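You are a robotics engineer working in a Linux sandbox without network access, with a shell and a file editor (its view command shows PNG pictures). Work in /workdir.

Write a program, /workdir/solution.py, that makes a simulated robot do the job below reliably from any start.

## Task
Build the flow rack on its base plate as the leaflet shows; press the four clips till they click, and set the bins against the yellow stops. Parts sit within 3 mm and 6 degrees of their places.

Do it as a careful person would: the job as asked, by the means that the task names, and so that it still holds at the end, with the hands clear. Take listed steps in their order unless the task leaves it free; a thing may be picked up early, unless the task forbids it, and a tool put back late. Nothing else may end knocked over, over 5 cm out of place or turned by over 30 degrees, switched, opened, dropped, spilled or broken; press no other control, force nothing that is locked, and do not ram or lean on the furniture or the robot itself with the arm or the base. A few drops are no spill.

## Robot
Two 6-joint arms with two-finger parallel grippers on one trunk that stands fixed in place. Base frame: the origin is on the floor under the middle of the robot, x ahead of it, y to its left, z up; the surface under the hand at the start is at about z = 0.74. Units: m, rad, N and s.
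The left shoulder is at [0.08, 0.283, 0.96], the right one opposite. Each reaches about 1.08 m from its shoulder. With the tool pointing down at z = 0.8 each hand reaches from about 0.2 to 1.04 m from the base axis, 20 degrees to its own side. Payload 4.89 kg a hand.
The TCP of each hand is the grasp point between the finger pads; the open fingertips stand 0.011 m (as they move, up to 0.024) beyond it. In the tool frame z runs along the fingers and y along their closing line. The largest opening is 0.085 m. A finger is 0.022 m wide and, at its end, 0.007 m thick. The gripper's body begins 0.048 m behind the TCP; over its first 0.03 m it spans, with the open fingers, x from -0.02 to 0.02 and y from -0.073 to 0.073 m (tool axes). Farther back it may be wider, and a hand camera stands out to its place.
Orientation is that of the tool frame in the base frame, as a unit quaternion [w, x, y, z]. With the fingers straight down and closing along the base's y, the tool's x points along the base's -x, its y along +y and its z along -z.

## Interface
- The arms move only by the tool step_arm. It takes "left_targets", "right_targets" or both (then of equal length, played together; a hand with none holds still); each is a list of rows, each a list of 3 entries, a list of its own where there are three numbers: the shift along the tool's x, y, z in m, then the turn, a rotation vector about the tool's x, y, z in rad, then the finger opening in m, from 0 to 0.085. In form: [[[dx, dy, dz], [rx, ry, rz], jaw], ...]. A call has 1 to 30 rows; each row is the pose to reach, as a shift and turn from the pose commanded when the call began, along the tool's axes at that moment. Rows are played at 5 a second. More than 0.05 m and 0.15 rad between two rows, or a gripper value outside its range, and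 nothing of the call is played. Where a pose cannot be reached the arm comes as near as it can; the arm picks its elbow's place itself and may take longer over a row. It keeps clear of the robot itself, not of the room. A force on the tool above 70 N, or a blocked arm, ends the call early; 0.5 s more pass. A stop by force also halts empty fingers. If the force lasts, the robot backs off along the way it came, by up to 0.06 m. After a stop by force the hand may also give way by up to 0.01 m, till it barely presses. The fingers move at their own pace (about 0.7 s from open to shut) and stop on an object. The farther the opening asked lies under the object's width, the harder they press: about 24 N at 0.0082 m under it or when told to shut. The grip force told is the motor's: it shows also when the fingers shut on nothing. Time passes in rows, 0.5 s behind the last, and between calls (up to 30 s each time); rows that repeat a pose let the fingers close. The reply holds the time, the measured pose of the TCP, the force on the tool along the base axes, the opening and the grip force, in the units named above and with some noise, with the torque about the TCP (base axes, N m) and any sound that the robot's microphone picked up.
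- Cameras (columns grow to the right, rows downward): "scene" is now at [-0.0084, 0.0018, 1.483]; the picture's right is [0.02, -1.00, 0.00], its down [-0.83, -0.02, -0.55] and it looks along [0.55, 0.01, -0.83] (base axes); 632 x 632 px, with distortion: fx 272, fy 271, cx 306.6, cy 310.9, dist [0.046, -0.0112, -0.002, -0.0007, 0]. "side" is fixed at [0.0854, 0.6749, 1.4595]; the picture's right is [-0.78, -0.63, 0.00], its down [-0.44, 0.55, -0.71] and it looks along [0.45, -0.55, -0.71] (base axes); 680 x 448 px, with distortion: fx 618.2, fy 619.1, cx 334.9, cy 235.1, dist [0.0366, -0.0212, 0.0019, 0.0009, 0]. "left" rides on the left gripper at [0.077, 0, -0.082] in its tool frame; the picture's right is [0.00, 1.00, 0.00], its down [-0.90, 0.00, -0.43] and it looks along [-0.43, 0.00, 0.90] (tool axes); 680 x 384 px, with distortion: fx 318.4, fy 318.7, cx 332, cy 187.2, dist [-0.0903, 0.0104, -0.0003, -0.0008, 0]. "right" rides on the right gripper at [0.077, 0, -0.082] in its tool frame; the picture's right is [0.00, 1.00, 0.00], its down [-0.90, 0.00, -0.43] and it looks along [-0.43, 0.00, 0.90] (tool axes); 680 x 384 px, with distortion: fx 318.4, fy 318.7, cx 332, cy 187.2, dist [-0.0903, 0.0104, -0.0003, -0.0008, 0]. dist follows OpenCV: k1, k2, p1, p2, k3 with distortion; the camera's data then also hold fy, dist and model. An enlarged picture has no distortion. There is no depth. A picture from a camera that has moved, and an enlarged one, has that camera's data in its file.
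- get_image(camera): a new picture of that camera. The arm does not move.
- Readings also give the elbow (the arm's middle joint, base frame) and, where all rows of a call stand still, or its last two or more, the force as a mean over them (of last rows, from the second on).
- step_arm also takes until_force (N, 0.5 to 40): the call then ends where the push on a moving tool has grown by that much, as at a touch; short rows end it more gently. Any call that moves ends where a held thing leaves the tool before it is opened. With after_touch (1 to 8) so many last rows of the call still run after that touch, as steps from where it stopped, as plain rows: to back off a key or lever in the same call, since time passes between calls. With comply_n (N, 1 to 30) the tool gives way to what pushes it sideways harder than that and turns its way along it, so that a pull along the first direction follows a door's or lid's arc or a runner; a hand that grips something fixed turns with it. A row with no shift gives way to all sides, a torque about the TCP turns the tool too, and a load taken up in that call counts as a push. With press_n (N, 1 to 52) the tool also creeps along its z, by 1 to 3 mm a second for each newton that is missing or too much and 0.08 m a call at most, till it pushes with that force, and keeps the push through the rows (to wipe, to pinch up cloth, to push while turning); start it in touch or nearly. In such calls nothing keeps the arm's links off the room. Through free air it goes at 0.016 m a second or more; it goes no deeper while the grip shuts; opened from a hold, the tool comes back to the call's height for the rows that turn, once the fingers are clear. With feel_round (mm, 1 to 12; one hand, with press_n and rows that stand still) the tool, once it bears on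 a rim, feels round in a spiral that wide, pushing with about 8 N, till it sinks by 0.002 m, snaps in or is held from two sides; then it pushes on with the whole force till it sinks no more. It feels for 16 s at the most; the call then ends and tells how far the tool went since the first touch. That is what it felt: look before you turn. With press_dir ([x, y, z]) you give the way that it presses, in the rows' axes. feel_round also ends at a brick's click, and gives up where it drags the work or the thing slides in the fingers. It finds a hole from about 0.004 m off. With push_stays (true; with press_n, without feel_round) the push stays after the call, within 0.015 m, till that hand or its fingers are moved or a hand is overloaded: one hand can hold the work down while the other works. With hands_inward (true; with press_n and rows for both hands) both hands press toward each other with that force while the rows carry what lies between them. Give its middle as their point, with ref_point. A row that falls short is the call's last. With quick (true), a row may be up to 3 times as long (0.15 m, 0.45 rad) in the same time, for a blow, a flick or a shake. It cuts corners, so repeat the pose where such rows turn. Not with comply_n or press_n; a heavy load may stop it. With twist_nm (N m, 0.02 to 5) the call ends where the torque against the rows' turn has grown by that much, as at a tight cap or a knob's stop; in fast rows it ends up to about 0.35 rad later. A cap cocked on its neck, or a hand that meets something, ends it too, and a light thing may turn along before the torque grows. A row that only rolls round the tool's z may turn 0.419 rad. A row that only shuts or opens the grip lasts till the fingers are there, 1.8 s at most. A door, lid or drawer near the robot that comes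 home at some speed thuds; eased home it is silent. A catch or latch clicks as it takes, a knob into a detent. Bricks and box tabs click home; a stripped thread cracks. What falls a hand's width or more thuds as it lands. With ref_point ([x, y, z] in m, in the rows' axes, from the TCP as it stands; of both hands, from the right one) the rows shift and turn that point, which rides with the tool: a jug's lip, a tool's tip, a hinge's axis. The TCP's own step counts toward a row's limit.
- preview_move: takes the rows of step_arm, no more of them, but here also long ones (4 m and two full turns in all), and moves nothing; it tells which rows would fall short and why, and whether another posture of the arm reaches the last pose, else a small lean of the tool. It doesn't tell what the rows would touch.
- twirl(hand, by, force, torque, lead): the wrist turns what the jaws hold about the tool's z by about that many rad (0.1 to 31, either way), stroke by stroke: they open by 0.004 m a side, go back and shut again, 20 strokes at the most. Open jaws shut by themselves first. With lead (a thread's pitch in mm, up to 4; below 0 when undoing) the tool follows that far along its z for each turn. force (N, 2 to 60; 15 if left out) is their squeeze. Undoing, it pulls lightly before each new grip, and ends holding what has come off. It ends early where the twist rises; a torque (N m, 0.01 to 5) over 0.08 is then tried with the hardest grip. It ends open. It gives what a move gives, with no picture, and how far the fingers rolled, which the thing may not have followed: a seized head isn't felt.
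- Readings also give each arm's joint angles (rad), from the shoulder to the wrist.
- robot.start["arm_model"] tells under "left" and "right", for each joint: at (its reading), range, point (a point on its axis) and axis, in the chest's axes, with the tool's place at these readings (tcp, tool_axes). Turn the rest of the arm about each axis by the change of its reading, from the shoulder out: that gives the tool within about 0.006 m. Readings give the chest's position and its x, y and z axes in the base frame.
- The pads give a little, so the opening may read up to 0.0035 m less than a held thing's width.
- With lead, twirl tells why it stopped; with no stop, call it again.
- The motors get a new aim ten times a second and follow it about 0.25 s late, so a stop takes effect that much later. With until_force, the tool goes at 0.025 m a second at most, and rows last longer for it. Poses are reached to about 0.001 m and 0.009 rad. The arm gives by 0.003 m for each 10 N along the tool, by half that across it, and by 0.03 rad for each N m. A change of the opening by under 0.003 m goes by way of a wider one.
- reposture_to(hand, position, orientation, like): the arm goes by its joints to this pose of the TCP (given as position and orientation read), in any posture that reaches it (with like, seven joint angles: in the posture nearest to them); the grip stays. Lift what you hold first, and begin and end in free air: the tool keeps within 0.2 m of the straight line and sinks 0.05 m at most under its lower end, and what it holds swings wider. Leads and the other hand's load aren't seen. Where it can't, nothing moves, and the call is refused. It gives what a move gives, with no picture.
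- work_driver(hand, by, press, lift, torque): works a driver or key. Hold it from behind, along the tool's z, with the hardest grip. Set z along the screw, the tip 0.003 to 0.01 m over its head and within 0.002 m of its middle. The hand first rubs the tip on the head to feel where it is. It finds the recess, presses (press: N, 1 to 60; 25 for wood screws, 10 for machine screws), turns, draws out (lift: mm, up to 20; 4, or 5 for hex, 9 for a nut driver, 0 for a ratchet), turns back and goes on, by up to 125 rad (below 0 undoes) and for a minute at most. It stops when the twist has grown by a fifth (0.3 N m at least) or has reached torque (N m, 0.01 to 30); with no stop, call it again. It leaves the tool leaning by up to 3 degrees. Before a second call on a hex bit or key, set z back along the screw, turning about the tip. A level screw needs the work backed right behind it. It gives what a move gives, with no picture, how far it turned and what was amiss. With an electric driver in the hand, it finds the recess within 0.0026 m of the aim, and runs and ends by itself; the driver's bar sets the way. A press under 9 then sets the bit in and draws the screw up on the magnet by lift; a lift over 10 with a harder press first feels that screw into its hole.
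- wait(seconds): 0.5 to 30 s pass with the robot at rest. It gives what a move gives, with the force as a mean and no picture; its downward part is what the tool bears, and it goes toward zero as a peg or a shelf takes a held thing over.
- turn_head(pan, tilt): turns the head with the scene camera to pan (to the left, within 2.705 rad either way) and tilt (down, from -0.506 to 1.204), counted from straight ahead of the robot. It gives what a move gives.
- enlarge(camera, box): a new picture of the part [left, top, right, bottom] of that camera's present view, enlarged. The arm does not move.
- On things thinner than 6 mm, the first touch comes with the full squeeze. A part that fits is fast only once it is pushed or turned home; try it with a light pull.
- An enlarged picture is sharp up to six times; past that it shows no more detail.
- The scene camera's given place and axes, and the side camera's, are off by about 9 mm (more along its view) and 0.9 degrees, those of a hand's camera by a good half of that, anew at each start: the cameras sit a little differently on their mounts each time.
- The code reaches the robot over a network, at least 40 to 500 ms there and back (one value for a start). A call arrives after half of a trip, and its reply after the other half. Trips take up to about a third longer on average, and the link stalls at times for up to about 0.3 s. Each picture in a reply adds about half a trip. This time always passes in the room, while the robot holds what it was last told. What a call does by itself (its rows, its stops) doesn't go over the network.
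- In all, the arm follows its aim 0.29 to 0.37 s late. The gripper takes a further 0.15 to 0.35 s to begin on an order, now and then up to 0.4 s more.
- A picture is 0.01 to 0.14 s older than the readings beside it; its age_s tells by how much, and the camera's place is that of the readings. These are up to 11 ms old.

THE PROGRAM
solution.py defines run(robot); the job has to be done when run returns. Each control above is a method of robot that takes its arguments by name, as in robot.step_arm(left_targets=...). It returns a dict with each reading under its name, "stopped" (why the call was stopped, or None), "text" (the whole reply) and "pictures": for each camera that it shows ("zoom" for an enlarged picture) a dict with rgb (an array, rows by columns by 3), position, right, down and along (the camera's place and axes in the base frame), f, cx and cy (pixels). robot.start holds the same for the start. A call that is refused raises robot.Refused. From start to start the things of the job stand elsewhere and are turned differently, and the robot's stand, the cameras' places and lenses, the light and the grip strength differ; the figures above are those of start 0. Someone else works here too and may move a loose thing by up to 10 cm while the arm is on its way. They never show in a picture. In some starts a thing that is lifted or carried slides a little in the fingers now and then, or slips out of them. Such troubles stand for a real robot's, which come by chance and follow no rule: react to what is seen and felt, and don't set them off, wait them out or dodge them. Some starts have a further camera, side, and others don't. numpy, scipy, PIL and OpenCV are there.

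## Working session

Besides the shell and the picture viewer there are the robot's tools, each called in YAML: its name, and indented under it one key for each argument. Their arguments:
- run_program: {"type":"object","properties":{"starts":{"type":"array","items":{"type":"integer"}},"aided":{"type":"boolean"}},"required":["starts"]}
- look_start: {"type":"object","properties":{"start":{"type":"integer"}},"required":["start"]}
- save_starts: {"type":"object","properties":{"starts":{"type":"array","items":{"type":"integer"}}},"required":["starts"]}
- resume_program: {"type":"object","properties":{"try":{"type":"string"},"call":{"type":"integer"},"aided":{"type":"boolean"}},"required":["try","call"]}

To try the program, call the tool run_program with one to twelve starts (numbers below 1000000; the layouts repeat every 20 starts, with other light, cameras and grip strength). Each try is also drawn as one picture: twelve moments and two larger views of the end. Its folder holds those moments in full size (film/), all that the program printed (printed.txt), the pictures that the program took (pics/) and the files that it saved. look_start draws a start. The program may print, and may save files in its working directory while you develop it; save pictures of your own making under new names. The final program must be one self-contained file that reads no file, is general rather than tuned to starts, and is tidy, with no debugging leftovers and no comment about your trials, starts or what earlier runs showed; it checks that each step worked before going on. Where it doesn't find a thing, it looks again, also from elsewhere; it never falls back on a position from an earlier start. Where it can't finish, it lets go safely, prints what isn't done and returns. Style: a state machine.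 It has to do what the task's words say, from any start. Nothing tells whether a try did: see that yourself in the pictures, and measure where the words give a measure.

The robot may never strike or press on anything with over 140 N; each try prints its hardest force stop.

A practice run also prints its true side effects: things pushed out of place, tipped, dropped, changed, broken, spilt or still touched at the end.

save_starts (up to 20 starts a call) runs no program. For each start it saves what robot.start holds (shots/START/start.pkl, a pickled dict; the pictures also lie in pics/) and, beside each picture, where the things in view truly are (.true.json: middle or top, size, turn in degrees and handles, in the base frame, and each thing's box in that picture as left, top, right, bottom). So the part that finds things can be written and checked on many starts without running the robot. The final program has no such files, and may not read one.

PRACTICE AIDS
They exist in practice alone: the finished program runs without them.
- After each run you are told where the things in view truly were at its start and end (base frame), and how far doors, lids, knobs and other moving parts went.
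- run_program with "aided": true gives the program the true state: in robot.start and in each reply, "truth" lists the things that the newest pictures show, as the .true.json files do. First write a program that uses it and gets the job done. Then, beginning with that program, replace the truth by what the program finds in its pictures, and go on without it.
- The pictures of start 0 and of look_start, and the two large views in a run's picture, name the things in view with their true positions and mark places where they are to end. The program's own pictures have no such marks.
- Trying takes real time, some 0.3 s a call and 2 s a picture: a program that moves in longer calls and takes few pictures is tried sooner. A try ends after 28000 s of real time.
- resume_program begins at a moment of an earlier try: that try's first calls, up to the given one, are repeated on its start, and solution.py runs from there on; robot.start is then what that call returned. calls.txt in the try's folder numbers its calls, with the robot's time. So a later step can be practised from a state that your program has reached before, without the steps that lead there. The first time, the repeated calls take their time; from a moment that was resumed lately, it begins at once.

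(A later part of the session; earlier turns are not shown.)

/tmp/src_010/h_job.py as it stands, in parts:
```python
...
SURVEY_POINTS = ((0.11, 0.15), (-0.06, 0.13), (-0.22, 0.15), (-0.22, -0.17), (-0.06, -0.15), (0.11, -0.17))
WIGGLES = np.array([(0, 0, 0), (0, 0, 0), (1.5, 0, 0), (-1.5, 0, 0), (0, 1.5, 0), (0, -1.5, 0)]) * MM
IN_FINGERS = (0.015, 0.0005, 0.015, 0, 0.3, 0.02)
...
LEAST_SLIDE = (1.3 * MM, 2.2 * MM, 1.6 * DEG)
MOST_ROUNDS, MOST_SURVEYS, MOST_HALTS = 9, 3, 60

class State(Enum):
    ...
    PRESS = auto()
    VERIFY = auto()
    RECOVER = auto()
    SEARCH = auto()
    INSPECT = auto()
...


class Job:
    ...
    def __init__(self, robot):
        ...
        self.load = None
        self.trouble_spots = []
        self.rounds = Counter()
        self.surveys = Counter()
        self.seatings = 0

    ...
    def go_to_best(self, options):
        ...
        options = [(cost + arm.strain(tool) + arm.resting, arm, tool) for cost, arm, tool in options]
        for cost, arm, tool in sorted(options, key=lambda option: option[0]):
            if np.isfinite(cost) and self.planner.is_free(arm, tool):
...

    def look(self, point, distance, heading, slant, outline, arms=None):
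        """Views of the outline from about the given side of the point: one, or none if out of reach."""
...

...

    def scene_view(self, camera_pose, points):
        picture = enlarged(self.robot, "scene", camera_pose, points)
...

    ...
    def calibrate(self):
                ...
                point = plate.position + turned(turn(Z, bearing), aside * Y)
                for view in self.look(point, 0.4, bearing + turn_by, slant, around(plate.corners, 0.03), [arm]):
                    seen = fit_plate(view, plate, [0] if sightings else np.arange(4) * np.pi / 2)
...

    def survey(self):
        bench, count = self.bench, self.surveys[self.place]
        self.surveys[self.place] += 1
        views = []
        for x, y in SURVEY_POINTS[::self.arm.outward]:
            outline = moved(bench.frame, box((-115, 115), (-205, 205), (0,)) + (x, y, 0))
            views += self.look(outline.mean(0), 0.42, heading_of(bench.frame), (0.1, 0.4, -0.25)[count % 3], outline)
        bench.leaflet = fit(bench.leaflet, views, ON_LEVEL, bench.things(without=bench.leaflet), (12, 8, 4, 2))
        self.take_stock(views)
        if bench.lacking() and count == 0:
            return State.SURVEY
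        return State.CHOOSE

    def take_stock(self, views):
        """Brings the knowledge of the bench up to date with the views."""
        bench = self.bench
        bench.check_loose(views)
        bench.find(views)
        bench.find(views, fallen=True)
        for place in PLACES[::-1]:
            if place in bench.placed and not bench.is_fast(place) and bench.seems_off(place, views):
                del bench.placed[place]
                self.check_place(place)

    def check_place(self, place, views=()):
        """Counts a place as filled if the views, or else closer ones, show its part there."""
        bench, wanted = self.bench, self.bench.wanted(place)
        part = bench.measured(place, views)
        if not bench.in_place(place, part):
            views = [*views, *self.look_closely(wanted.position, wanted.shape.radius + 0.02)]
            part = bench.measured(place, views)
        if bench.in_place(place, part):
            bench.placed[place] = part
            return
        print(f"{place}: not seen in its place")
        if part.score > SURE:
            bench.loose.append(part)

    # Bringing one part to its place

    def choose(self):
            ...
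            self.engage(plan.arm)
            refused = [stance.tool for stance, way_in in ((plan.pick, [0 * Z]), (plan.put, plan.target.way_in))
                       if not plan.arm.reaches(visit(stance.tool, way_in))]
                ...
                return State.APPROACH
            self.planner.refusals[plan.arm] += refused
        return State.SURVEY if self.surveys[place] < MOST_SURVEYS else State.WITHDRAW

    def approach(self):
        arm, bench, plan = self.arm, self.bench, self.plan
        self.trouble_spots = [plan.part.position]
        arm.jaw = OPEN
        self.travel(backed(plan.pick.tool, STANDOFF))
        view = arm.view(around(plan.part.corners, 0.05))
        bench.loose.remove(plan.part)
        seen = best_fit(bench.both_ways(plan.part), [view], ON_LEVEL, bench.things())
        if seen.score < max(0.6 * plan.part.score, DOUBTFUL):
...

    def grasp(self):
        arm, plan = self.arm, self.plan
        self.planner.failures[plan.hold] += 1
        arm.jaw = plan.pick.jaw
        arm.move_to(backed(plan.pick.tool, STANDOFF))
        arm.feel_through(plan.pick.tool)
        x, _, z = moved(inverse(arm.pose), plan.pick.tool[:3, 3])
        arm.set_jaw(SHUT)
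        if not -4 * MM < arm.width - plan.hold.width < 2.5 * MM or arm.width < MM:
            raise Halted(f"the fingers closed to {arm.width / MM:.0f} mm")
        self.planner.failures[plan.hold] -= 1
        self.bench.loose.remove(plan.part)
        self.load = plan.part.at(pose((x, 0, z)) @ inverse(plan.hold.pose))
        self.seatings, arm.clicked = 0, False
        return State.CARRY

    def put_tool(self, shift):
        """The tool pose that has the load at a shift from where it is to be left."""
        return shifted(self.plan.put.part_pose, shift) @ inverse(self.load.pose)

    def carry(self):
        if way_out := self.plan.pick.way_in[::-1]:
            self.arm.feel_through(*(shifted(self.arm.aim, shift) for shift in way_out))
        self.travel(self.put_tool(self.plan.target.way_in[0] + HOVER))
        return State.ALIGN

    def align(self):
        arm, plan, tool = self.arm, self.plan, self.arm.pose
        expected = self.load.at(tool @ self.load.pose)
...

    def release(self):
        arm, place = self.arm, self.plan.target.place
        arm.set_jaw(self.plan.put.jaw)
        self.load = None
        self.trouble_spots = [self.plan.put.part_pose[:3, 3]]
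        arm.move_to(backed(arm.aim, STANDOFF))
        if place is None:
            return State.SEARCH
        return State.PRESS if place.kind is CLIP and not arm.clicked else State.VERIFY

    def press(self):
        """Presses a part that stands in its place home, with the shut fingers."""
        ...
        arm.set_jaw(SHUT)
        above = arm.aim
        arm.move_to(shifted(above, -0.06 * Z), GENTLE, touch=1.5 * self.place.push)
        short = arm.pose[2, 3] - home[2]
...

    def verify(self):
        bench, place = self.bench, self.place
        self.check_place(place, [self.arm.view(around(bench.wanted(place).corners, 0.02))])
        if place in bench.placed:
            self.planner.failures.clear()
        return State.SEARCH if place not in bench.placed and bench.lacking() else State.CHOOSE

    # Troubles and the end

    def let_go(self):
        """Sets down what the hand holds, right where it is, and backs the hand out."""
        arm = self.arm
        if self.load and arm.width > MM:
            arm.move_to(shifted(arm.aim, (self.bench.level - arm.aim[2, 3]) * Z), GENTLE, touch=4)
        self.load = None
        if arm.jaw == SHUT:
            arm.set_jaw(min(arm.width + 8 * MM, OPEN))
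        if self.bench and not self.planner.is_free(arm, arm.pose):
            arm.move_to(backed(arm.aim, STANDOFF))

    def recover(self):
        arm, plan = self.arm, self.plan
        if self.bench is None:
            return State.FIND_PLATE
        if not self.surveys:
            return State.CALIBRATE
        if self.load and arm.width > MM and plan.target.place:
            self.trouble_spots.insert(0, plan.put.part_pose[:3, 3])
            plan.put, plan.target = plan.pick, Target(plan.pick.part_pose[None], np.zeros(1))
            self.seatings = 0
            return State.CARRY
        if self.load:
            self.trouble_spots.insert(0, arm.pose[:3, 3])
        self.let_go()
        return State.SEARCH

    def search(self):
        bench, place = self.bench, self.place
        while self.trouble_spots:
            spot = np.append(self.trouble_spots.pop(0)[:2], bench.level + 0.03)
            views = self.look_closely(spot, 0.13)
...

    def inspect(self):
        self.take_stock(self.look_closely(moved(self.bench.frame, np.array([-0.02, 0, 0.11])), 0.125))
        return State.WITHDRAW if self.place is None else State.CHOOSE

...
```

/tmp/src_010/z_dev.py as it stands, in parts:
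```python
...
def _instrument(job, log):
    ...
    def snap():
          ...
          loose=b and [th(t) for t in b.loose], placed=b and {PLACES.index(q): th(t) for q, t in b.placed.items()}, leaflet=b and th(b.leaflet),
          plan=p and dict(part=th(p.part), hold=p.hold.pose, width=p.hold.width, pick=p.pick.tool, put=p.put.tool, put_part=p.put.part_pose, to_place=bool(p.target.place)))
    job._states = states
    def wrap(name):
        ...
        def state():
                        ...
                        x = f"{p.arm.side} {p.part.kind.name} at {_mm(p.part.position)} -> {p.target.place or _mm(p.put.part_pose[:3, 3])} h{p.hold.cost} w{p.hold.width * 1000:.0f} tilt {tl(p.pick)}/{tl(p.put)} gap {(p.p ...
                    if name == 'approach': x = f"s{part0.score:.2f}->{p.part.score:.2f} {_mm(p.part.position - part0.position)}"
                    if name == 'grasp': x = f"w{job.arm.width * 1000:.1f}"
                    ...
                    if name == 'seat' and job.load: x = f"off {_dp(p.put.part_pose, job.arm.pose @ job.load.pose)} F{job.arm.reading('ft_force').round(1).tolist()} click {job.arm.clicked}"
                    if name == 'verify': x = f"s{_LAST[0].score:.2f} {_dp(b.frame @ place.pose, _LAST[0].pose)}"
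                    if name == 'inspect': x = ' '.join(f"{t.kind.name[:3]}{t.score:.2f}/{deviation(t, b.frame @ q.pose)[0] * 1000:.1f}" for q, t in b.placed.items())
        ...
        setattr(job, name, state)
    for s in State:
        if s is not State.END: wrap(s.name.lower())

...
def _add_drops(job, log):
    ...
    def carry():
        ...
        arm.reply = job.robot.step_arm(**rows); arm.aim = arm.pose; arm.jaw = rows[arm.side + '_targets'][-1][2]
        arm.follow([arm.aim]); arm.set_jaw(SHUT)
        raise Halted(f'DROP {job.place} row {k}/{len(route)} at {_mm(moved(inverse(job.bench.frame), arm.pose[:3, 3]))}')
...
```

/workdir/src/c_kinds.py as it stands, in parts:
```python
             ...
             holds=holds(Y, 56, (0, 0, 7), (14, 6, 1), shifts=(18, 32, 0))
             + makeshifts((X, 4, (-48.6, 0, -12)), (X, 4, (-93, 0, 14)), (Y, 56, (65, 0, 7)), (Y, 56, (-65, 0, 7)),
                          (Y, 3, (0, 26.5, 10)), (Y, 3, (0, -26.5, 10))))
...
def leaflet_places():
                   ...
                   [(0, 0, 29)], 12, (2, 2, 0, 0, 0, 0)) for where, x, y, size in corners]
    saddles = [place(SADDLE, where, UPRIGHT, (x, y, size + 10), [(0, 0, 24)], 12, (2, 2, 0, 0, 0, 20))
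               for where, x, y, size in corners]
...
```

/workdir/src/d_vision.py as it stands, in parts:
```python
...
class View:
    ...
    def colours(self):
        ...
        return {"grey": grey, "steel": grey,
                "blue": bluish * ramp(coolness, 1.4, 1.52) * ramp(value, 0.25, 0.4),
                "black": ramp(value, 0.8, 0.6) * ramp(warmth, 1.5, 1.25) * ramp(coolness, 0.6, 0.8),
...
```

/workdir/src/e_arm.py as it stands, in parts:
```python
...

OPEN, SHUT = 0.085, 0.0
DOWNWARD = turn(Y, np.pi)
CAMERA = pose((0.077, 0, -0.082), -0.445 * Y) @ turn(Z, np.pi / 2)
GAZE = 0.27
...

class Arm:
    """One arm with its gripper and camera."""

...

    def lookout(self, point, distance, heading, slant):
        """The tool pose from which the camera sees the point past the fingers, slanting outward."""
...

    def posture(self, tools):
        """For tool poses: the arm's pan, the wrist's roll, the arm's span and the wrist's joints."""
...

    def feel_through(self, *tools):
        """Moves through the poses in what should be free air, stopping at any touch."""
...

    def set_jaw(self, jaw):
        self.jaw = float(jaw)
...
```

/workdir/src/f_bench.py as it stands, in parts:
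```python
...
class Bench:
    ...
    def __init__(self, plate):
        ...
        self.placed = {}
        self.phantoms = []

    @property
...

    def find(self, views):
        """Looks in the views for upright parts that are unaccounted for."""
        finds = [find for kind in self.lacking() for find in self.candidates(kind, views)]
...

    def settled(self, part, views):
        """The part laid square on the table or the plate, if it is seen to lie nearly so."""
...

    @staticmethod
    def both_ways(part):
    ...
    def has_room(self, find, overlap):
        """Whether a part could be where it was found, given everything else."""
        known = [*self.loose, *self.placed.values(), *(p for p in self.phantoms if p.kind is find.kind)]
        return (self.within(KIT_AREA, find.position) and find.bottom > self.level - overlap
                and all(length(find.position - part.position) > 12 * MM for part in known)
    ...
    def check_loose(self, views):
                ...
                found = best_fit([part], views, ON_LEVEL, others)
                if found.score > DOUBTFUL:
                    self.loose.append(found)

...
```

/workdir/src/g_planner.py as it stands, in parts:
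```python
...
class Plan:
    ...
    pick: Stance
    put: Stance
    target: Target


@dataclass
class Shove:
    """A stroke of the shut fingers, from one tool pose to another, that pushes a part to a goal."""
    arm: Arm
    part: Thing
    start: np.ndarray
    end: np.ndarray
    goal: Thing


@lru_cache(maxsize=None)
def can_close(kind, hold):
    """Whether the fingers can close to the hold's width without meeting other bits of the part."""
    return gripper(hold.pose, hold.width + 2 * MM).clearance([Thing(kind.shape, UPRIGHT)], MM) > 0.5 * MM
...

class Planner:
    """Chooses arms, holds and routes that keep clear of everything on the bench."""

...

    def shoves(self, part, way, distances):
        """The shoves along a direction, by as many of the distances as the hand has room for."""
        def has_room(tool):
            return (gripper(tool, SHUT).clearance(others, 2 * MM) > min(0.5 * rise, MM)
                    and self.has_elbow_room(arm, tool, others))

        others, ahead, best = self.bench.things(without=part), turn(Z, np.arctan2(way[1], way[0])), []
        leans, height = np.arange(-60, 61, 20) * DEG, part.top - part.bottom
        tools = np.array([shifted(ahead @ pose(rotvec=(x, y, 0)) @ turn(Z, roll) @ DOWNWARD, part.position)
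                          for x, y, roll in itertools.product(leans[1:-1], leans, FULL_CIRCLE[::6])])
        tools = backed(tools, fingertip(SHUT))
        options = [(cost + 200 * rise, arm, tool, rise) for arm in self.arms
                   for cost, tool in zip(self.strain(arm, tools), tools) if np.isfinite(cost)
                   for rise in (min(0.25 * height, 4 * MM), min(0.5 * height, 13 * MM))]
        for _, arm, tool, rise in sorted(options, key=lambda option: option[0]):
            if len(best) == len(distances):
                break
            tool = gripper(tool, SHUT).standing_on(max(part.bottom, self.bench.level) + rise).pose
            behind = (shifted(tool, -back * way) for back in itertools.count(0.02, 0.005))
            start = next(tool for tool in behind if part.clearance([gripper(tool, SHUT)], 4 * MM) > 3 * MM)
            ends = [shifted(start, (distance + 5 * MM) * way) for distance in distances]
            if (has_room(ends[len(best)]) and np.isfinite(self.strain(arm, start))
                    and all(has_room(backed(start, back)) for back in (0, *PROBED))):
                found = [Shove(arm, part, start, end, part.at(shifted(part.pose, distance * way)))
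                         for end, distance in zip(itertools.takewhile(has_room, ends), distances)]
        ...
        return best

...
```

```bash
cd /workdir; grep -n "^def \|^class \|    def \|^[A-Z_]* = " src/a_geometry.py src/b_models.py | cut -d: -f3- ; sed -n '/^class Thing/,$p' src/a_geometry.py; sed -n '/^def fingertip/,$p' src/b_models.py; cat dev/tfall.py; cat dev/ed.py
```

```text
MM = 0.001
DEG = np.pi / 180
def pose(position=(0, 0, 0), rotvec=(0, 0, 0)):
def turn(axis, angle):
def turn_onto(start, end):
def inverse(matrix):
def moved(matrix, points):
def turned(matrix, vectors):
def rotvec_of(matrix):
def length(vectors):
def unit(vectors):
def nudged(matrix, change, axes=np.eye(4)):
def shifted(matrix, shift):
def apart(first, second):
def wrapped(angle):
def heading_of(matrix):
def change_between(start, end):
def line(start, end, step):
def thinned(indices, count):
def all_round(count):
def box(x, y, z):
def prism(outline, half_width):
def lathed(outline, sides=24):
class Shape:
    def __init__(self, solids, spacing=2 * MM):
    def distance(self, points):
    def hides(self, points, eye, swell):
    def edges(self):
    def skin(self):
    def probes(self):
class Thing:
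    def position(self):
    def corners(self):
    def bottom(self):
    def top(self):
    def at(self, new_pose):
    def standing_on(self, height):
    def hides(self, points, eye, swell):
    def bounds(self):
    def clearance(self, others, enough):
def mirrored(solids, axis):
def centred(solids, spacing=2 * MM):
def pipe_shape(colour, size, attitude=np.eye(4)):
def saddle_shape():
def clip_shape():
def track_shape():
def bin_shape(colour):
def plate_shape():
def stand_shapes():
def fingertip(jaw):
def gripper_shape(jaw_mm):
def gripper(tool_pose, jaw, with_camera=True):
class Thing:
    """A shape at a pose. Parts of the rack also have a kind."""
    shape: Shape
    pose: np.ndarray
    kind: "Kind" = None
    score: float = 0.0

    @property
    def position(self):
        return self.pose[:3, 3]

    @property
    def corners(self):
        return moved(self.pose, self.shape.corners)

    @property
    def bottom(self):
        return self.corners[:, 2].min()

    @property
    def top(self):
        return self.corners[:, 2].max()

    def at(self, new_pose):
        return Thing(self.shape, new_pose, self.kind)

    def standing_on(self, height):
        return self.at(shifted(self.pose, (height - self.bottom) * Z))

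    def hides(self, points, eye, swell):
        to_local = inverse(self.pose)
        return self.shape.hides(moved(to_local, points), moved(to_local, eye), swell)

    @cached_property
    def bounds(self):
        return self.corners.min(0), self.corners.max(0)

    def clearance(self, others, enough):
        """The least gap to the other things, counted up to enough."""
        gap = enough
        for other in others:
            reach = max(gap, 0)
            if max(*(other.bounds[0] - self.bounds[1]), *(self.bounds[0] - other.bounds[1])) > reach:
                continue
            points = moved(inverse(other.pose) @ self.pose, self.shape.probes)
            near = ((points > other.shape.low - reach) & (points < other.shape.high + reach)).all(1)
            if near.any():
                gap = min(gap, other.shape.distance(points[near]).min())
        return gap
def fingertip(jaw):
    """How far the fingertips stand beyond the TCP at this opening."""
    return np.sqrt(0.0575 ** 2 - (jaw / 2 - 0.0057) ** 2) - 0.033


@lru_cache(maxsize=None)
def gripper_shape(jaw_mm):
    """The gripper with its camera and wrist, in the tool's frame."""
    pad, tip = jaw_mm / 2, fingertip(jaw_mm * MM) / MM
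    swing = np.arctan2(tip + 33, pad - 5.7) - np.arctan2(44, 37) - 0.13
    elbow_y, elbow_z = 30.6 + 31.8 * np.cos(swing), -83.5 + 31.8 * np.sin(swing)
    knuckle_y, knuckle_z = 25 + 1.02 * pad, tip - 47 - 0.1 * pad
    root = box((-14, 14), (pad + 1, pad + 14), (tip - 38, tip - 50))
    knuckle = box((-10, 10), (knuckle_y - 6, knuckle_y + 6), (knuckle_z - 5, knuckle_z + 5))
    elbow = box((-10, 10), (elbow_y - 6, elbow_y + 7), (elbow_z - 10, elbow_z + 5))
    finger = [box((-11, 11), (pad, pad + 7), (tip, tip - 38)),
              np.concatenate([box((-7.5, 7.5), (pad + 7, pad + 11), (tip - 6,)),
                              box((-7.5, 7.5), (pad + 7, pad + 13.3), (tip - 11, tip - 38))]),
              np.concatenate([root, knuckle]),
              np.concatenate([knuckle, elbow]),
              np.concatenate([root, box((-20, 20), (7, 20), (-84, -70)),
                              box((-20, 20), (0.7 * pad + 3, 0.7 * pad + 16), (tip - 60,))])]
    body = [np.concatenate([box((-15, 15), (-20, 20), (-48,)), box((-15, 15), (-42, 42), (-75, -97))]),
            lathed([(38, -96), (40, -200)], 12),
            box((-55, -30), (-16, 16), (-80, -120))]
    camera = [prism([(61, -92), (85, -80), (97, -104), (74, -115)], 16),
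              prism([(35, -112), (65, -99), (70, -109), (35, -123)], 8)]
    hand = mirrored([("black", c) for c in finger], Y) + [("black", c) for c in body]
    return Shape(hand, 3 * MM), Shape(hand + [("black", c) for c in camera], 3 * MM)


def gripper(tool_pose, jaw, with_camera=True):
    return Thing(gripper_shape(round(2 * jaw / MM) / 2)[with_camera], tool_pose)
"""planner coverage for parts that have fallen at random"""
from layouts import *
from topv import topv
import sys
class R: pass
def case(seed):
    rng=np.random.default_rng(seed); i=int(rng.integers(20))
    r=R(); r.start=pickle.load(open(f'../shots/{i}/start.pkl','rb'))
    F,th=layout(i); b=Bench(Thing(PLATE.shape,F,PLATE)); b.loose=th
    b.leaflet=Thing(LEAFLET.shape,F@pose((.28,0,.134)),LEAFLET)
    j=min(int(rng.integers(22)),18); pl=PLACES[j]
    for q in PLACES[:j]:
        b.placed[q]=b.wanted(q); m=[t for t in b.loose if t.kind is q.kind]
        if m and not (q.kind is CLIP and pl.kind is CLIP): b.loose.remove(min(m,key=lambda t:length(t.position-F[:3,3])))
    for t in list(b.loose):
        if t.kind is RAIL and t.kind is not pl.kind and t.clearance([b.plate],.01)<.003: b.loose.remove(t)
    m=[t for t in b.loose if t.kind is pl.kind]
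    if not m: return None
    t=min(m,key=lambda t:length(t.position-F[:3,3])); b.loose.remove(t)
    for _ in range(200):
        k=0 if rng.random()<.4 else int(rng.integers(len(t.kind.rests)))
        if t.kind is SIGN: k=0
        p=t.position+rng.random()*(b.wanted(pl).position-t.position)+rng.normal(0,.035,3)
        u=t.at(pose(p,rng.random()*7*Z)@t.kind.rests[k]); x,y,_=moved(inverse(F),p)
        u=u.standing_on(.74+(.008 if -.118<x<.09 and abs(y)<.11 else 0))
        if u.clearance(b.things(),.001)>-.0002: break
    else: return None
    b.loose.append(u); return i,pl,k,b,Planner(b,[Arm(r,s) for s in ('left','right')]),u
if __name__=='__main__':
    seeds=range(int(sys.argv[1]),int(sys.argv[2])) if len(sys.argv)==3 else map(int,sys.argv[1:])
    for seed in seeds:
        c=case(seed)
        if not c: continue
        i,pl,k,b,P,u=c; t0=time.time(); out=''
        if pl.kind is not RAIL: b.loose=[t for t in b.loose if t.kind is not pl.kind or t is u]
        for n in range(7):
            p=P.next_plan(pl)
            if not p: out+='NONE'; break
            b.loose.remove(p.part)
            if isinstance(p,Shove): out+='S'; b.loose.append(p.goal.at(nudged(p.goal.pose,np.r_[0,0,0,0,0,np.random.default_rng(n).normal(0,.3)*(p.goal.shape.radius<.05)]))); continue
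            if p.target.place: out+='ok'; break
            out+='A' if p.part.kind is pl.kind else 'o'; b.loose.append(p.part.at(p.put.part_pose))
        print(seed,i,pl,'rest',k,(moved(inverse(b.frame),u.position)*1000).round()[:2],out,round(time.time()-t0),flush=True)
def sub(fn,*pairs):
    fn='/workdir/src/'+fn; s=open(fn).read()
    for a,b in zip(pairs[::2],pairs[1::2]):
        if isinstance(a,tuple):
            i=s.index(a[0]); j=s.index(a[1],i) if a[1] else len(s); s=s[:i]+b+s[j:]
        else:
            assert s.count(a)==1,(a,s.count(a)); s=s.replace(a,b)
    open(fn,'w').write(s)
```

```bash
cd /workdir/dev; cat > /tmp/e1.py <<'EOF'
from ed import sub
sub('c_kinds.py', "(-48.6, 0, -12)", "(-48.6, 0, -15)")
sub('g_planner.py',
("    def shoves(self", "    def shove(self"),
'''    def shoves(self, part, way, distances):
        """The shoves along a direction, by as many of the distances as the hand has room for."""
        def has_room(tool, things):
            return gripper(tool, SHUT).clearance(things, MM) > gap and self.has_elbow_room(arm, tool, things)

        others, ahead, best = self.bench.things(without=part), turn(Z, np.arctan2(way[1], way[0])), []
        leans, height = np.arange(-60, 61, 20) * DEG, part.top - part.bottom
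        tools = np.array([shifted(ahead @ pose(rotvec=(x, y, 0)) @ turn(Z, roll) @ DOWNWARD, part.position)
                          for x, y, roll in itertools.product(leans[1:-1], leans, FULL_CIRCLE[::6])])
        tools = backed(tools, fingertip(SHUT))
        options = [(cost + 200 * rise, arm, tool, rise) for arm in self.arms
                   for cost, tool in zip(self.strain(arm, tools), tools) if np.isfinite(cost)
                   for rise in (min(0.25 * height, 4 * MM), min(0.5 * height, 13 * MM))]
        for _, arm, tool, rise in sorted(options, key=lambda option: option[0]):
            if len(best) == len(distances):
                break
            hand, gap = gripper(tool, SHUT).standing_on(max(part.bottom, self.bench.level) + rise), min(rise, MM) / 2
            start = shifted(hand.pose, -(overreach(hand, part, ahead) + 4 * MM) * way)
            ends = [shifted(start, (distance + 5 * MM) * way) for distance in distances]
            if (has_room(start, others) and has_room(ends[len(best)], others) and np.isfinite(self.strain(arm, start))
                    and all(has_room(backed(start, back), [*others, part]) for back in PROBED)):
                ends = itertools.takewhile(lambda end: has_room(end, others), ends)
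                found = [Shove(arm, part, start, end, part.at(shifted(part.pose, distance * way)))
                         for end, distance in zip(ends, distances)]
                best = max(best, found, key=len)
        return best

''',
'''class Planner:
''','''def overreach(hand, part, axes):
    """How far the hand must go back along the x of the axes to stand wholly behind the part."""
    fingers, body = (moved(inverse(axes) @ thing.pose, thing.shape.probes) for thing in (hand, part))
    x, y, _ = fingers[fingers[:, 2] < part.top + 3 * MM].T
    return x.max() - body[(body[:, 1] > y.min() - 3 * MM) & (body[:, 1] < y.max() + 3 * MM), 0].min()


class Planner:
''')
EOF
python3 /tmp/e1.py 2>&1 || PYTHONPATH=. python3 /tmp/e1.py; cat lib.py | head -20; cat layouts.py | head; (OMP_NUM_THREADS=1 timeout 500 python3 tfall.py 0 40 > /tmp/f1.txt 2>&1 &  OMP_NUM_THREADS=1 timeout 500 python3 tfall.py 40 80 > /tmp/f2.txt 2>&1; wait); cat /tmp/f1.txt /tmp/f2.txt | grep -v "\] ok\|\] Aok"; cat /tmp/f1.txt /tmp/f2.txt | wc -l
```

```text
Traceback (most recent call last):
  File "/tmp/e1.py", line 1, in <module>
    from ed import sub
ModuleNotFoundError: No module named 'ed'
import glob,pickle,time
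for _f in sorted(glob.glob('/workdir/src/[a-y]_*.py')): exec(compile(open(_f).read(),_f,'exec'))
from sheet import sheet
np.set_printoptions(precision=4,suppress=True,linewidth=200)
def T_(tp):
    T=np.eye(4); T[:3,3]=tp[0]; T[:3,:3]=tp[1]; return T
def given(c):
    T=np.eye(4); T[:3,:3]=Rotation.from_matrix(np.array([c[k] for k in ('right','down','along')]).T).as_matrix(); T[:3,3]=c['position']; return T
def draw(view,things,k=1,blockers=(),label=True):
    im=cv2.resize(np.clip(view.rgb,0,255).astype(np.uint8),None,fx=k,fy=k,interpolation=cv2.INTER_CUBIC)
    for t in things:
        e=seen_edges(view,t,[b for b in blockers if b is not t])
        for u in (view.project(moved(t.pose,t.shape.edges[0][e]))+0.5)*k-0.5: cv2.circle(im,(int(round(u[0])),int(round(u[1]))),0 if k<2 else 1,(255,0,255),-1)
        if t.kind is not None and label and len(e):
            u=view.project(t.position)*k; cv2.putText(im,f'{t.kind.name} {t.score:.2f}',(int(u[0])-20,int(u[1])),0,0.4,(255,255,0),1)
    return im
NAMES={'long cream post':LONG_POST,'short blue post':SHORT_POST,'black pipe saddle':SADDLE,'grey pipe rail':RAIL,'white glide track':TRACK,'small red bin':RED_BIN,'small yellow bin':YELLOW_BIN,'green sign':SIGN,'steel pipe clip':CLIP}
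def err(t,T):
    c=[x for x in T if NAMES.get(x['name']) is t.kind]
    if not c: return None
from lib import *
import json
def layout(i):
    T={}
    for f in glob.glob(f'/workdir/shots/{i}/pics/*.true.json'):
        for x in json.load(open(f))['things']: T[(x['name'],*x['centre'])]=x
    T=[x for x in T.values() if x['name'] in NAMES]
    sg=[t for t in T if 'sign' in t['name']][0]; yaw=np.radians((sg['yaw']+180)%180-90)
    F=pose([*sg['centre'][:2],0.74],[0,0,yaw])@pose([0.24,0,0])
    return F,[Thing(NAMES[x['name']].shape,pose(x['centre'],[0,0,np.radians(x['yaw']+90)]),NAMES[x['name']],1.0) for x in T]
0 17 track (left) rest 3 [-12. 210.] AAok 6
6 8 clip (back right) rest 0 [-48.  16.] SAok 21
7 18 clip (front right) rest 2 [-182. -112.] AAok 7
27 0 track (right) rest 0 [ 34. -22.] SSSSSSS 78
37 3 track (right) rest 2 [ -5. -31.] SAok 19
38 4 clip (back left) rest 0 [12. 71.] Sok 14
45 18 clip (front left) rest 2 [-95.  64.] SSSAAok 48
50 15 red bin (left) rest 4 [-24.  -4.] NONE 8
57 1 track (right) rest 3 [37. 33.] SSSSSSS 73
59 15 clip (front left) rest 2 [-168.   66.] AAok 8
68 9 clip (back left) rest 1 [34. 57.] SSok 18
73 16 clip (back left) rest 0 [-74.  43.] SAok 28
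80
```

```bash
cd /workdir; ls; ls runs 2>/dev/null | tail -20; cat dev/lg.sh; cat dev/fake.py; grep -h -A2 " choose " runs/009*/log.txt runs/010*/log.txt 2>/dev/null | grep -v approach | grep -o " w[0-9.]*" | paste - - | sort | uniq -c | awk '{k=$2; gsub("w","",$3); if(!(k in a)||$3<a[k])a[k]=$3; if($3>b[k])b[k]=$3} END{for(k in a)print k,a[k],b[k]}' | head -20
```

```text
build.sh
dev
pics
runs
shots
solution.py
src
start0
008_start8
009_start0
009_start10
009_start12
009_start13
009_start16
009_start18
009_start2
009_start3
009_start4
009_start6
009_start7
009_start9
010_start11
010_start12
010_start13
010_start14
010_start15
010_start5
010_start6
#!/bin/bash
# lg.sh run from to : condensed log between call numbers
awk -v a=$2 -v b=$3 '{n=substr($1,2)+0; if(substr($1,1,1)!="#" || (n>=a && n<=b)) print}' /workdir/runs/$1/log.txt | grep -v "release  >VERIFY\|carry    $\|grasp    w" | sed 's/  */ /g; s/, /,/g; s/ c[0-9.]* / /' | cut -c1-${4:-170}
"""dry run of the state machine against a kinematic stand-in with blank pictures; vision is stubbed"""
from layouts import *
import lib,sys
i=int(sys.argv[1])
class Fake:
    class Refused(Exception): pass
    def __init__(s): s.start=pickle.load(open(f'../shots/{i}/start.pkl','rb')); s.r=dict(s.start); s.rows=0
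    def step_arm(s,**kw):
        side='left' if 'left_targets' in kw else 'right'; rows=kw[side+'_targets']; assert 1<=len(rows)<=30; s.rows+=len(rows)
        T=pose(s.r[side+'_position'],Rotation.from_quat(np.roll(s.r[side+'_orientation'],-1)).as_rotvec()); P=[np.eye(4)]+[pose(r[0],r[1]) for r in rows]
        for a,b in zip(P,P[1:]): assert np.less(apart(a,b),(0.05,0.15)).all(),apart(a,b)
        T=T@P[-1]; s.r=dict(s.r); s.r[side+'_position']=T[:3,3]; s.r[side+'_orientation']=np.roll(Rotation.from_matrix(T[:3,:3]).as_quat(),1)
        s.r[side+'_grip_width']=rows[-1][2] or job.plan.hold.width; s.r['stopped']=None; s.r['text']=''; s.r['heard']='snap'; return s.r
    def preview_move(s,**kw): assert len(list(kw.values())[0])<=30; return {'text':''}
r=Fake(); job=Job(r); F,th=layout(i); b=job.bench=Bench(Thing(PLATE.shape,F,PLATE)); b.loose=th
b.leaflet=Thing(LEAFLET.shape,F@pose((.26,0,.134)),LEAFLET); job.planner=Planner(b,job.arms); job.surveys[None]=1
Arm.view=lambda s,p:None; lib.best_fit=lambda g,*a,**k:replace(g[0],score=.9); lib.coverage=lambda *a:0
for p in PLACES[10:13]: b.placed[p]=b.wanted(p).at(shifted(b.wanted(p).pose,-Z))
st=State.CHOOSE;t0=time.time()
while st is not State.END: st=getattr(job,st.name.lower())()
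print(len(b.placed),r.rows/5,time.time()-t0)
w56 55.8 56.2
w55.9 48 56
w28.4 28 28
w27.9 28 28
w48 47.9 48.3
w28.5 28 43
w42.2 43 43
w28.6 28 28
w  56
w42.3 43 43
w42.4 36 43
w31.2 28 28
w48.1 48 48
w43.0 43 56
w42.5 28 43
w48.2 70 70
w43.1 36 36
w42.6 28 43
w0.0 43 43
w48.3 48 48
```

```bash
cd /workdir/dev; cat > /tmp/e2.py <<'EOF'
from ed import sub
sub('c_kinds.py', "12, (2, 2, 0, 0, 0, 20))", "12, (2, 2, 0, 0, 0, 90))")
sub('d_vision.py', '"blue": bluish * ramp(coolness, 1.4, 1.52) * ramp(value, 0.25, 0.4),',
 '"blue": bluish * np.maximum(ramp(coolness, 1.32, 1.52), 0.4) * ramp(value, 0.25, 0.4),')
sub('e_arm.py',
'''OPEN, SHUT = 0.085, 0.0
''','''OPEN, SHUT = 0.085, 0.0
SQUEEZE = 12 * MM
''',
'''    @property
    def resting(self):''','''    @property
    def holding(self):
        return self.width > self.jaw + 1.2 * MM

    @property
    def resting(self):''',
("    def lookout(self", "    def posture"),
'''    def outward_gaze(self, point, slant):
        """The direction that looks down at the point, slanting away from the shoulder."""
        return turned(turn(Z, self.bearing(point)) @ turn(Y, -slant), -Z)

''',
'''class Arm:
''','''def lookout(point, gaze, distance, heading):
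    """The tool pose from which the camera sees the point past the fingers, looking along the gaze."""
    tool = turn_onto(-Z, gaze) @ turn(Z, heading) @ DOWNWARD @ turn(Y, GAZE)
    return shifted(tool, point - distance * gaze - turned(tool, CAMERA[:3, 3]))


class Arm:
''',
("    def feel_through", "    def set_jaw"),
'''    def feel_through(self, *tools, slack=0):
        """Moves through the poses in what should be free air, but for a slack before the last."""
        way = [tool for start, end in zip((self.aim, *tools), tools) for tool in line(start, end, GENTLE)]
        if self.follow(way, touch=5) and apart(self.pose, tools[-1])[0] > slack:
            raise Halted("the hand touched something on its way")

''')
sub('f_bench.py',
("    def settled(self", "    @staticmethod"),
'''    def suspects(self, kind, views):
        """What may be a stray part of this kind in the views: upright finds, then any others."""
        yield from distinct([find for find in self.candidates(kind, views) if find.score > SURE], 3)
        finds = [self.lying_at(kind, spot, views) for spot in self.strange_spots(kind, views, 3 + len(views) // 2)]
        yield from distinct([find for find in finds if find and find.score > DOUBTFUL], 4)

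    def identified(self, guess, views):
        """The part that lies near the guess, if two or more close views agree on it; or None."""
        others = self.things()
        guesses = [fit(way, views, ON_LEVEL, others, (6, 4, 2.5)) for way in self.both_ways(guess)]
        guesses += filter(None, [self.lying_at(guess.kind, guess.position, views)])
        part = best_fit(guesses, views, ANYHOW, others, reaches=(2.5, 1.5, 1))
        scores = [rated(part, [view], others).score for view in views if coverage(part, [view], others) > 0.25]
        if part.score > SURE and len(scores) > 1 and min(scores) > DOUBTFUL and self.has_room(part, 5 * MM):
            return right_way_up(self.settled(part, views), views)
        return None

    def settled(self, part, views):
        """The part laid square on the table or the plate, if it is seen to lie nearly so."""
        for rest, twin, footing in itertools.product(part.kind.rests, part.kind.likenesses, (0, 8 * MM)):
            square = part.at(pose(part.position) @ turn_onto(turned(part.pose @ twin @ rest.T, Z), Z)
                             @ shifted(part.pose, -part.position)).standing_on(self.level + footing)
            if np.less(deviation(part, square.pose), (2.5 * MM, 6 * DEG)).all():
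                square = best_fit([square], views, ON_LEVEL, self.things(), reaches=(1.5, 1))
                return square if square.score > 0.93 * part.score else part
        return part

    def hidden(self, points, eye):
        """The share of the points that the things hide from the eye."""
        return np.any([thing.hides(points, eye, 0) for thing in self.things()], 0).mean()

''',
'''                if found.score > DOUBTFUL:
                    self.loose.append(found)''',
'''                if found.score > (DOUBTFUL if apart(found.pose, part.pose)[0] < 2 * MM else 0.8 * part.score):
                    self.loose.append(found)''',
'''        known = [*self.loose, *self.placed.values(), *(p for p in self.phantoms if p.kind is find.kind)]
''','''        known = [*self.loose, *self.placed.values()]
''',
'''        self.phantoms = []
''','')
EOF
PYTHONPATH=. python3 /tmp/e2.py; sed -n '/^def turn_onto/,/^def inverse/p;/^def unit/,/^def nudged/p' ../src/a_geometry.py; sed -n 1,30p ../src/a_geometry.py; sed -n '/    def hides(self, points, eye, swell):/,/@cached/p' ../src/a_geometry.py | head -24
```

```text
def turn_onto(start, end):
    """The shortest turn from one direction to another."""
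    return turn(unit(np.cross(start, end)), np.arccos(np.clip(unit(start) @ unit(end), -1, 1)))


def inverse(matrix):
def unit(vectors):
    return vectors / np.maximum(length(vectors), 1e-12)[..., None]


def nudged(matrix, change, axes=np.eye(4)):
"""Builds the flow rack on its base plate, in the leaflet's order.

Every part has a small solid model. The models are fitted to the edges in the cameras' pictures to
find the parts, to see how they sit in the fingers and to check them once they are placed. The same
models keep the hands clear of everything else. A state machine (class Job) runs the work.

Lengths are in metres unless multiplied by MM. A pose is a 4 x 4 matrix. The rack's frame has its
origin on the table between the four sockets, x toward the tall posts and z up.
"""
import itertools
from collections import Counter
from dataclasses import dataclass, replace
from enum import Enum, auto
from functools import cached_property, lru_cache

import cv2
import numpy as np
from scipy.ndimage import maximum_filter1d
from scipy.optimize import least_squares
from scipy.spatial import ConvexHull
from scipy.spatial.transform import Rotation

MM = 0.001
DEG = np.pi / 180
X, Y, Z = np.eye(3)


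# ---------------------------------------------------------------------------------------- geometry

def pose(position=(0, 0, 0), rotvec=(0, 0, 0)):
    def hides(self, points, eye, swell):
        """Whether the body, grown by swell, lies between each point and the eye."""
        heights = points @ self.planes[:, :3].T + self.planes[:, 3] - swell
        rates = (eye - points) @ self.planes[:, :3].T + 1e-12
        crossing = -heights / rates
        enters = np.maximum.reduceat(np.where(rates < 0, crossing, 0), self.first_planes, axis=1)
        leaves = np.minimum.reduceat(np.where(rates > 0, crossing, 1), self.first_planes, axis=1)
        return (enters < leaves).any(1)

    @cached_property
    def hides(self, points, eye, swell):
        to_local = inverse(self.pose)
        return self.shape.hides(moved(to_local, points), moved(to_local, eye), swell)

    @cached_property
```

```bash
cd /workdir/dev; cat > /tmp/e3.py <<'EOF'
from ed import sub
sub('f_bench.py',
'''            square = part.at(pose(part.position) @ turn_onto(turned(part.pose @ twin @ rest.T, Z), Z)
                             @ shifted(part.pose, -part.position)).standing_on(self.level + footing)
''','''            slope = rotvec_of(turn_onto(turned(part.pose @ twin @ rest.T, Z), Z))
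            square = part.at(nudged(part.pose, np.append(0 * Z, slope))).standing_on(self.level + footing)
''')
sub('g_planner.py',
'''    put: Stance
    target: Target
''','''    put: Stance
    target: Target

    @property
    def stops(self):
        """The tool poses that the arm has to reach, each with its way in."""
        return (self.pick.tool, self.pick.way_in or [0 * Z]), (self.put.tool, self.target.way_in)
''',
'''    end: np.ndarray
    goal: Thing
''','''    end: np.ndarray
    goal: Thing

    @property
    def stops(self):
        return (self.start, [0 * Z]), (self.end, [0 * Z])
''',
'''            if (has_room(start, others) and has_room(ends[len(best)], others) and np.isfinite(self.strain(arm, start))
''','''            if (has_room(start, others) and has_room(ends[len(best)], others)
                    and np.isfinite(self.strain(arm, np.array([start, *ends]))).all()
''')
sub('h_job.py',
'''MOST_ROUNDS, MOST_SURVEYS, MOST_HALTS = 9, 3, 60''','''MOST_ROUNDS, MOST_SURVEYS, MOST_HALTS = 16, 4, 80''',
'''WIGGLES = ''','''GAZES = [-Z] + [turned(turn(Z, side) @ turn(Y, slant), -Z) for slant in (0.35, 0.65) for side in FULL_CIRCLE[::3]]
WIGGLES = ''',
'''    VERIFY = auto()
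''','''    VERIFY = auto()
    SHOVE = auto()
''',
'''        self.trouble_spots = []
''','''        self.trouble_spots = []
        self.gazes = []
''',
'''        for cost, arm, tool in sorted(options, key=lambda option: option[0]):''','''        for cost, arm, tool in sorted(options, key=lambda option: option[0])[:60]:''',
("    def look(self", "    def scene_view"),
'''    def view_from(self, options, outline):
        """Views of the outline from the best of the options: one, or none if all are out of reach."""
        if not self.go_to_best(options):
            return []
        if self.arm.jaw < OPEN:
            self.arm.set_jaw(OPEN)
        return [self.arm.view(outline)]

    def look(self, point, heading, slant, outline, arms=None):
        """Views of the outline from well above the point, with about the given heading and slant."""
        return self.view_from(
            [(15 * abs(more), arm, lookout(point, arm.outward_gaze(point, slant + more), 0.41, heading + about))
             for arm in arms or self.arms for more in (0, 0.15, -0.15, 0.3, -0.3, 0.5)
             for about in ((0,) if arms else (0, np.pi))], outline)

    def look_closely(self, point, radius, count=2):
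        """Views of the point from sides where little hides it, each unlike the ones before."""
        def cost(gaze):
            sameness = [ramp(length(gaze - other), 0.75, 0.1) / age for age, other in enumerate(self.gazes[:4], 1)]
            return 15 * self.bench.hidden(around(point + 0.01 * Z, 0.012), point - 0.33 * gaze) + 8 * sum(sameness)

        views = []
        for _ in range(count):
            options = [(price, arm, lookout(point, gaze, 0.33, heading)) for gaze, price in zip(GAZES, map(cost, GAZES))
                       for arm in self.arms for heading in FULL_CIRCLE[::3]]
            for view in self.view_from(options, around([point - 0.02 * Z, point + 0.02 * Z], radius)):
                self.gazes.insert(0, unit(point - view.eye))
                views.append(view)
        return views

''',
'''self.look(point, 0.4, bearing + turn_by,''','''self.look(point, bearing + turn_by,''',
("    def survey(self", "    # Bringing one part"),
'''    def survey(self):
        bench, slant = self.bench, (0.1, 0.4, -0.25)[self.surveys[self.place] % 3]
        first, views = not self.surveys, []
        self.surveys[self.place] += 1
        for x, y in SURVEY_POINTS[::self.arm.outward]:
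            outline = moved(bench.frame, box((-115, 115), (-205, 205), (0,)) + (x, y, 0))
            views += self.look(outline.mean(0), heading_of(bench.frame), slant, outline)
        if first:
            bench.leaflet = fit(bench.leaflet, views, ON_LEVEL, bench.things(without=bench.leaflet), (12, 8, 4, 2))
            bench.find_kit(views)
            return State.SURVEY if bench.lacking() else State.CHOOSE
        self.take_stock(views + self.look_closely(bench.plate.position + 0.03 * Z, 0.17, 4))
        return State.CHOOSE

    def take_stock(self, views):
        """Brings the knowledge of the bench up to date with the views, and with closer ones where need be."""
        bench = self.bench
        bench.check_loose(views)
        self.hunt(views)
        for place in PLACES[::-1]:
            if (place in bench.placed and not bench.lacking() and not bench.is_fast(place)
                    and bench.seems_off(place, views)):
                del bench.placed[place]
                self.check_place(place)
                self.hunt(views)

    def hunt(self, views):
        """Examines what the views show of parts that are unaccounted for."""
        for kind in self.bench.lacking():
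            for suspect in self.bench.suspects(kind, views):
                if self.bench.has_room(suspect, 12 * MM):
                    self.examine(suspect)
                if not self.bench.lacking()[kind]:
                    break

    def examine(self, guess, views=()):
        """Counts in the loose part that close views show near the guess, if there is one."""
        views = views or self.look_closely(guess.position, guess.shape.radius + 0.035)
        if part := self.bench.identified(guess, views):
            self.bench.loose.append(part)

    def check_place(self, place, views=()):
        """Counts a place as filled if the views, or else closer ones, show its part there."""
        bench, wanted = self.bench, self.bench.wanted(place)
        part = bench.measured(place, views)
        if part.score < SURE or not bench.in_place(place, part):
            views = [*views, *self.look_closely(wanted.position, wanted.shape.radius + 0.03)]
            part = bench.measured(place, views)
        if bench.in_place(place, part):
            bench.placed[place] = part
        else:
            print(f"{place}: not seen in its place")
            self.examine(part, views)

''',
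("            refused = [stance.tool", "            self.planner.refusals"),
'''            refused = [tool for tool, way_in in plan.stops if not plan.arm.reaches(visit(tool, way_in))]
            if not refused:
                self.plan, self.trouble_spots = plan, [plan.part.position]
                return State.SHOVE if isinstance(plan, Shove) else State.APPROACH
''',
'''        self.trouble_spots = [plan.part.position]
        arm.jaw = OPEN
''','''        arm.jaw = OPEN
''',
'''        bench.loose.remove(plan.part)
        seen = best_fit''','''        if coverage(plan.part, [view], bench.things(without=plan.part)) < 0.4:
            return State.GRASP
        bench.loose.remove(plan.part)
        seen = best_fit''',
("    def grasp(self", "    def put_tool"),
'''    def grasp(self):
        arm, plan, pick = self.arm, self.plan, self.plan.pick
        self.planner.failures[plan.hold] += 1
        self.bench.loose.remove(plan.part)
        arm.jaw = pick.jaw
        arm.move_to(backed(pick.tool, STANDOFF))
        arm.feel_through(pick.tool, slack=4 * MM)
        if plan.part.top - plan.part.bottom < 5 * MM:
            self.feel_for_ground()
        x, _, z = moved(inverse(arm.pose), pick.tool[:3, 3])
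        arm.set_jaw(max(plan.hold.width - SQUEEZE, SHUT))
        if not (arm.holding and abs(arm.width - plan.hold.width) < 2.5 * MM):
            raise Halted(f"the fingers closed to {arm.width / MM:.0f} mm")
        self.load = plan.part.at(pose((x, 0, z)) @ inverse(plan.hold.pose))
        self.seatings, arm.clicked = 0, False
        if pick.way_in:
            arm.feel_through(*(shifted(arm.aim, shift) for shift in pick.way_in[::-1]))
        self.planner.failures[plan.hold] -= 1
        return State.CARRY

    def feel_for_ground(self):
        """Sets the hand so that the fingertips, which stretch as they close, end on what a flat part lies on."""
        arm = self.arm
        arm.move_to(shifted(arm.aim, 2 * MM * Z))
        arm.move_to(shifted(arm.aim, -0.014 * Z), CREEPING / 2, touch=3)
        arm.move_to(shifted(backed(arm.aim, fingertip(self.plan.hold.width) - fingertip(arm.jaw)), -0.5 * MM * Z))

''',
'''        if way_out := self.plan.pick.way_in[::-1]:
            self.arm.feel_through(*(shifted(self.arm.aim, shift) for shift in way_out))
''','',
("    def release(self", "    def press(self"),
'''    def release(self):
        arm, plan, place = self.arm, self.plan, self.plan.target.place
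        self.load, self.trouble_spots = None, [plan.put.part_pose[:3, 3]]
        arm.set_jaw(plan.put.jaw)
        arm.move_to(backed(arm.aim, STANDOFF))
        if place:
            return State.PRESS if place.kind is CLIP and not arm.clicked else State.VERIFY
        self.examine(plan.part.at(plan.put.part_pose))
        return State.SEARCH if self.bench.lacking()[plan.part.kind] else State.CHOOSE

''',
'''        above = arm.aim
''','''        above, arm.clicked = arm.aim, False
''',
("    def verify(self", "    def inspect(self"),
'''    def verify(self):
        bench, place = self.bench, self.place
        if place.kind is CLIP and self.arm.clicked:
            bench.placed[place] = bench.wanted(place)
        else:
            self.check_place(place, [self.arm.view(around(bench.wanted(place).corners, 0.02))])
        if place in bench.placed:
            self.planner.failures.clear()
        return State.SEARCH if place not in bench.placed and bench.lacking() else State.CHOOSE

    # Troubles and the end

    def shove(self):
        arm, plan = self.arm, self.plan
        outside = backed(plan.start, STANDOFF)
        self.travel(outside)
        arm.set_jaw(SHUT)
        self.bench.loose.remove(plan.part)
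        arm.feel_through(plan.start, slack=4 * MM)
        start, self.trouble_spots = arm.aim, [plan.goal.position]
        arm.move_to(plan.end @ inverse(plan.start) @ start, GENTLE, touch=6)
        arm.follow(line(arm.aim, start, SLOW) + line(start, outside, SLOW))
        return State.SEARCH

    def let_go(self):
        """Sets down what the hand holds, right where it is, and backs the hand out."""
        arm, load, self.load = self.arm, self.load, None
        if arm.holding:
            if load:
                arm.move_to(shifted(arm.aim, (self.bench.level - arm.aim[2, 3]) * Z), GENTLE, touch=4)
            arm.set_jaw(min(arm.width + 8 * MM, OPEN))
        if self.bench and not self.planner.is_free(arm, arm.pose):
            arm.move_to(backed(arm.aim, STANDOFF))

    def recover(self):
        arm, plan = self.arm, self.plan
        if self.bench is None:
            return State.FIND_PLATE
        if not self.surveys:
            return State.CALIBRATE
        if self.load:
            arm.set_jaw(arm.jaw)
            self.trouble_spots.insert(0, moved(arm.pose, self.load.position))
            if arm.holding and plan.target.place and apart(arm.pose, plan.pick.tool)[0] > 0.03:
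                plan.put, plan.target = plan.pick, Target(plan.pick.part_pose[None], 0, plan.pick.way_in or (HOVER,))
                self.seatings = 0
                return State.CARRY
        self.let_go()
        return State.SEARCH

    def search(self):
        bench, place = self.bench, self.place
        while self.trouble_spots:
            spot = np.append(self.trouble_spots[0][:2], bench.level + 0.03)
            self.trouble_spots = [other for other in self.trouble_spots if length((other - spot)[:2]) > 0.06]
            views = self.look_closely(spot, 0.15, 3 if length(spot - bench.plate.position) < 0.18 else 2)
            if place and bench.lacking()[place.kind]:
                part = bench.measured(place, views)
                if part.score > SURE and coverage(part, views) > 0.6 and bench.in_place(place, part):
                    return State.PRESS if place.push > 10 else State.VERIFY
            self.take_stock(views)
            if not bench.lacking():
                return State.CHOOSE
        return State.SURVEY if self.surveys[place] < MOST_SURVEYS else State.CHOOSE

''',
'''np.array([-0.02, 0, 0.11])), 0.125))''','''np.array([-0.02, 0, 0.11])), 0.13))''')
sub('f_bench.py','''    def find(self, views):
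        """Looks in the views for upright parts that are unaccounted for."""''','''    def find_kit(self, views):
        """Looks in the views for the parts as they are laid out, all upright."""''')
sub('z_dev.py',
"plan=p and dict(part=th(p.part), hold","plan=isinstance(p, Plan) and dict(part=th(p.part), hold",
"                    if name == 'approach':","""                    if name == 'choose' and nxt is State.SHOVE: x = f"{p.arm.side} {p.part.kind.name} at {_mm(p.part.position)} -> {_mm(p.goal.position)}"
                    if name == 'approach':""",
"if name == 'verify': x","if name == 'verify' and place.kind is not CLIP: x",
"""    for s in State:
""","""    plain = job.examine
    def examine(guess, views=()):
        n, n0 = len(job.bench.loose), rob.n; plain(guess, views); t = job.bench.loose[-1] if len(job.bench.loose) > n else _LAST[0]
        log(f"#{n0:<4}  examine {guess.kind.name} s{guess.score:.2f} {'OK' if len(job.bench.loose) > n else 'no'} s{t.score:.2f} {_mm(t.position)} up {turned(inverse(t.pose), Z).round(2).tolist()}")
    job.examine = examine
    for s in State:
""",
"arm.follow([arm.aim]); arm.set_jaw(SHUT)","arm.follow([arm.aim]); arm.set_jaw(max(job.plan.hold.width - SQUEEZE, 0))")
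EOF
PYTHONPATH=. python3 /tmp/e3.py; sed -i "s/s.r\[side+'_grip_width'\]=rows\[-1\]\[2\] or job.plan.hold.width/s.r[side+'_grip_width']=job.plan.hold.width if job.plan and abs(rows[-1][2]-job.plan.hold.width+SQUEEZE)<1e-6 else rows[-1][2]/" fake.py; OMP_NUM_THREADS=1 python3 fake.py 1 & OMP_NUM_THREADS=1 python3 fake.py 17; wait
```

```text
Traceback (most recent call last):
  File "/workdir/dev/fake.py", line 20, in <module>
    while st is not State.END: st=getattr(job,st.name.lower())()
                                  ~~~~~~~~~~~~~~~~~~~~~~~~~~~~^^
  File "/workdir/src/h_job.py", line 447, in inspect
    self.take_stock(self.look_closely(moved(self.bench.frame, np.array([-0.02, 0, 0.11])), 0.13))
                    ~~~~~~~~~~~~~~~~~^^^^^^^^^^^^^^^^^^^^^^^^^^^^^^^^^^^^^^^^^^^^^^^^^^^^^^^^^^^
  File "/workdir/src/h_job.py", line 129, in look_closely
    self.gazes.insert(0, unit(point - view.eye))
                                      ^^^^^^^^
AttributeError: 'NoneType' object has no attribute 'eye'
Traceback (most recent call last):
  File "/workdir/dev/fake.py", line 20, in <module>
    while st is not State.END: st=getattr(job,st.name.lower())()
                                  ~~~~~~~~~~~~~~~~~~~~~~~~~~~~^^
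  File "/workdir/src/h_job.py", line 447, in inspect
    self.take_stock(self.look_closely(moved(self.bench.frame, np.array([-0.02, 0, 0.11])), 0.13))
                    ~~~~~~~~~~~~~~~~~^^^^^^^^^^^^^^^^^^^^^^^^^^^^^^^^^^^^^^^^^^^^^^^^^^^^^^^^^^^
  File "/workdir/src/h_job.py", line 129, in look_closely
    self.gazes.insert(0, unit(point - view.eye))
                                      ^^^^^^^^
AttributeError: 'NoneType' object has no attribute 'eye'
```

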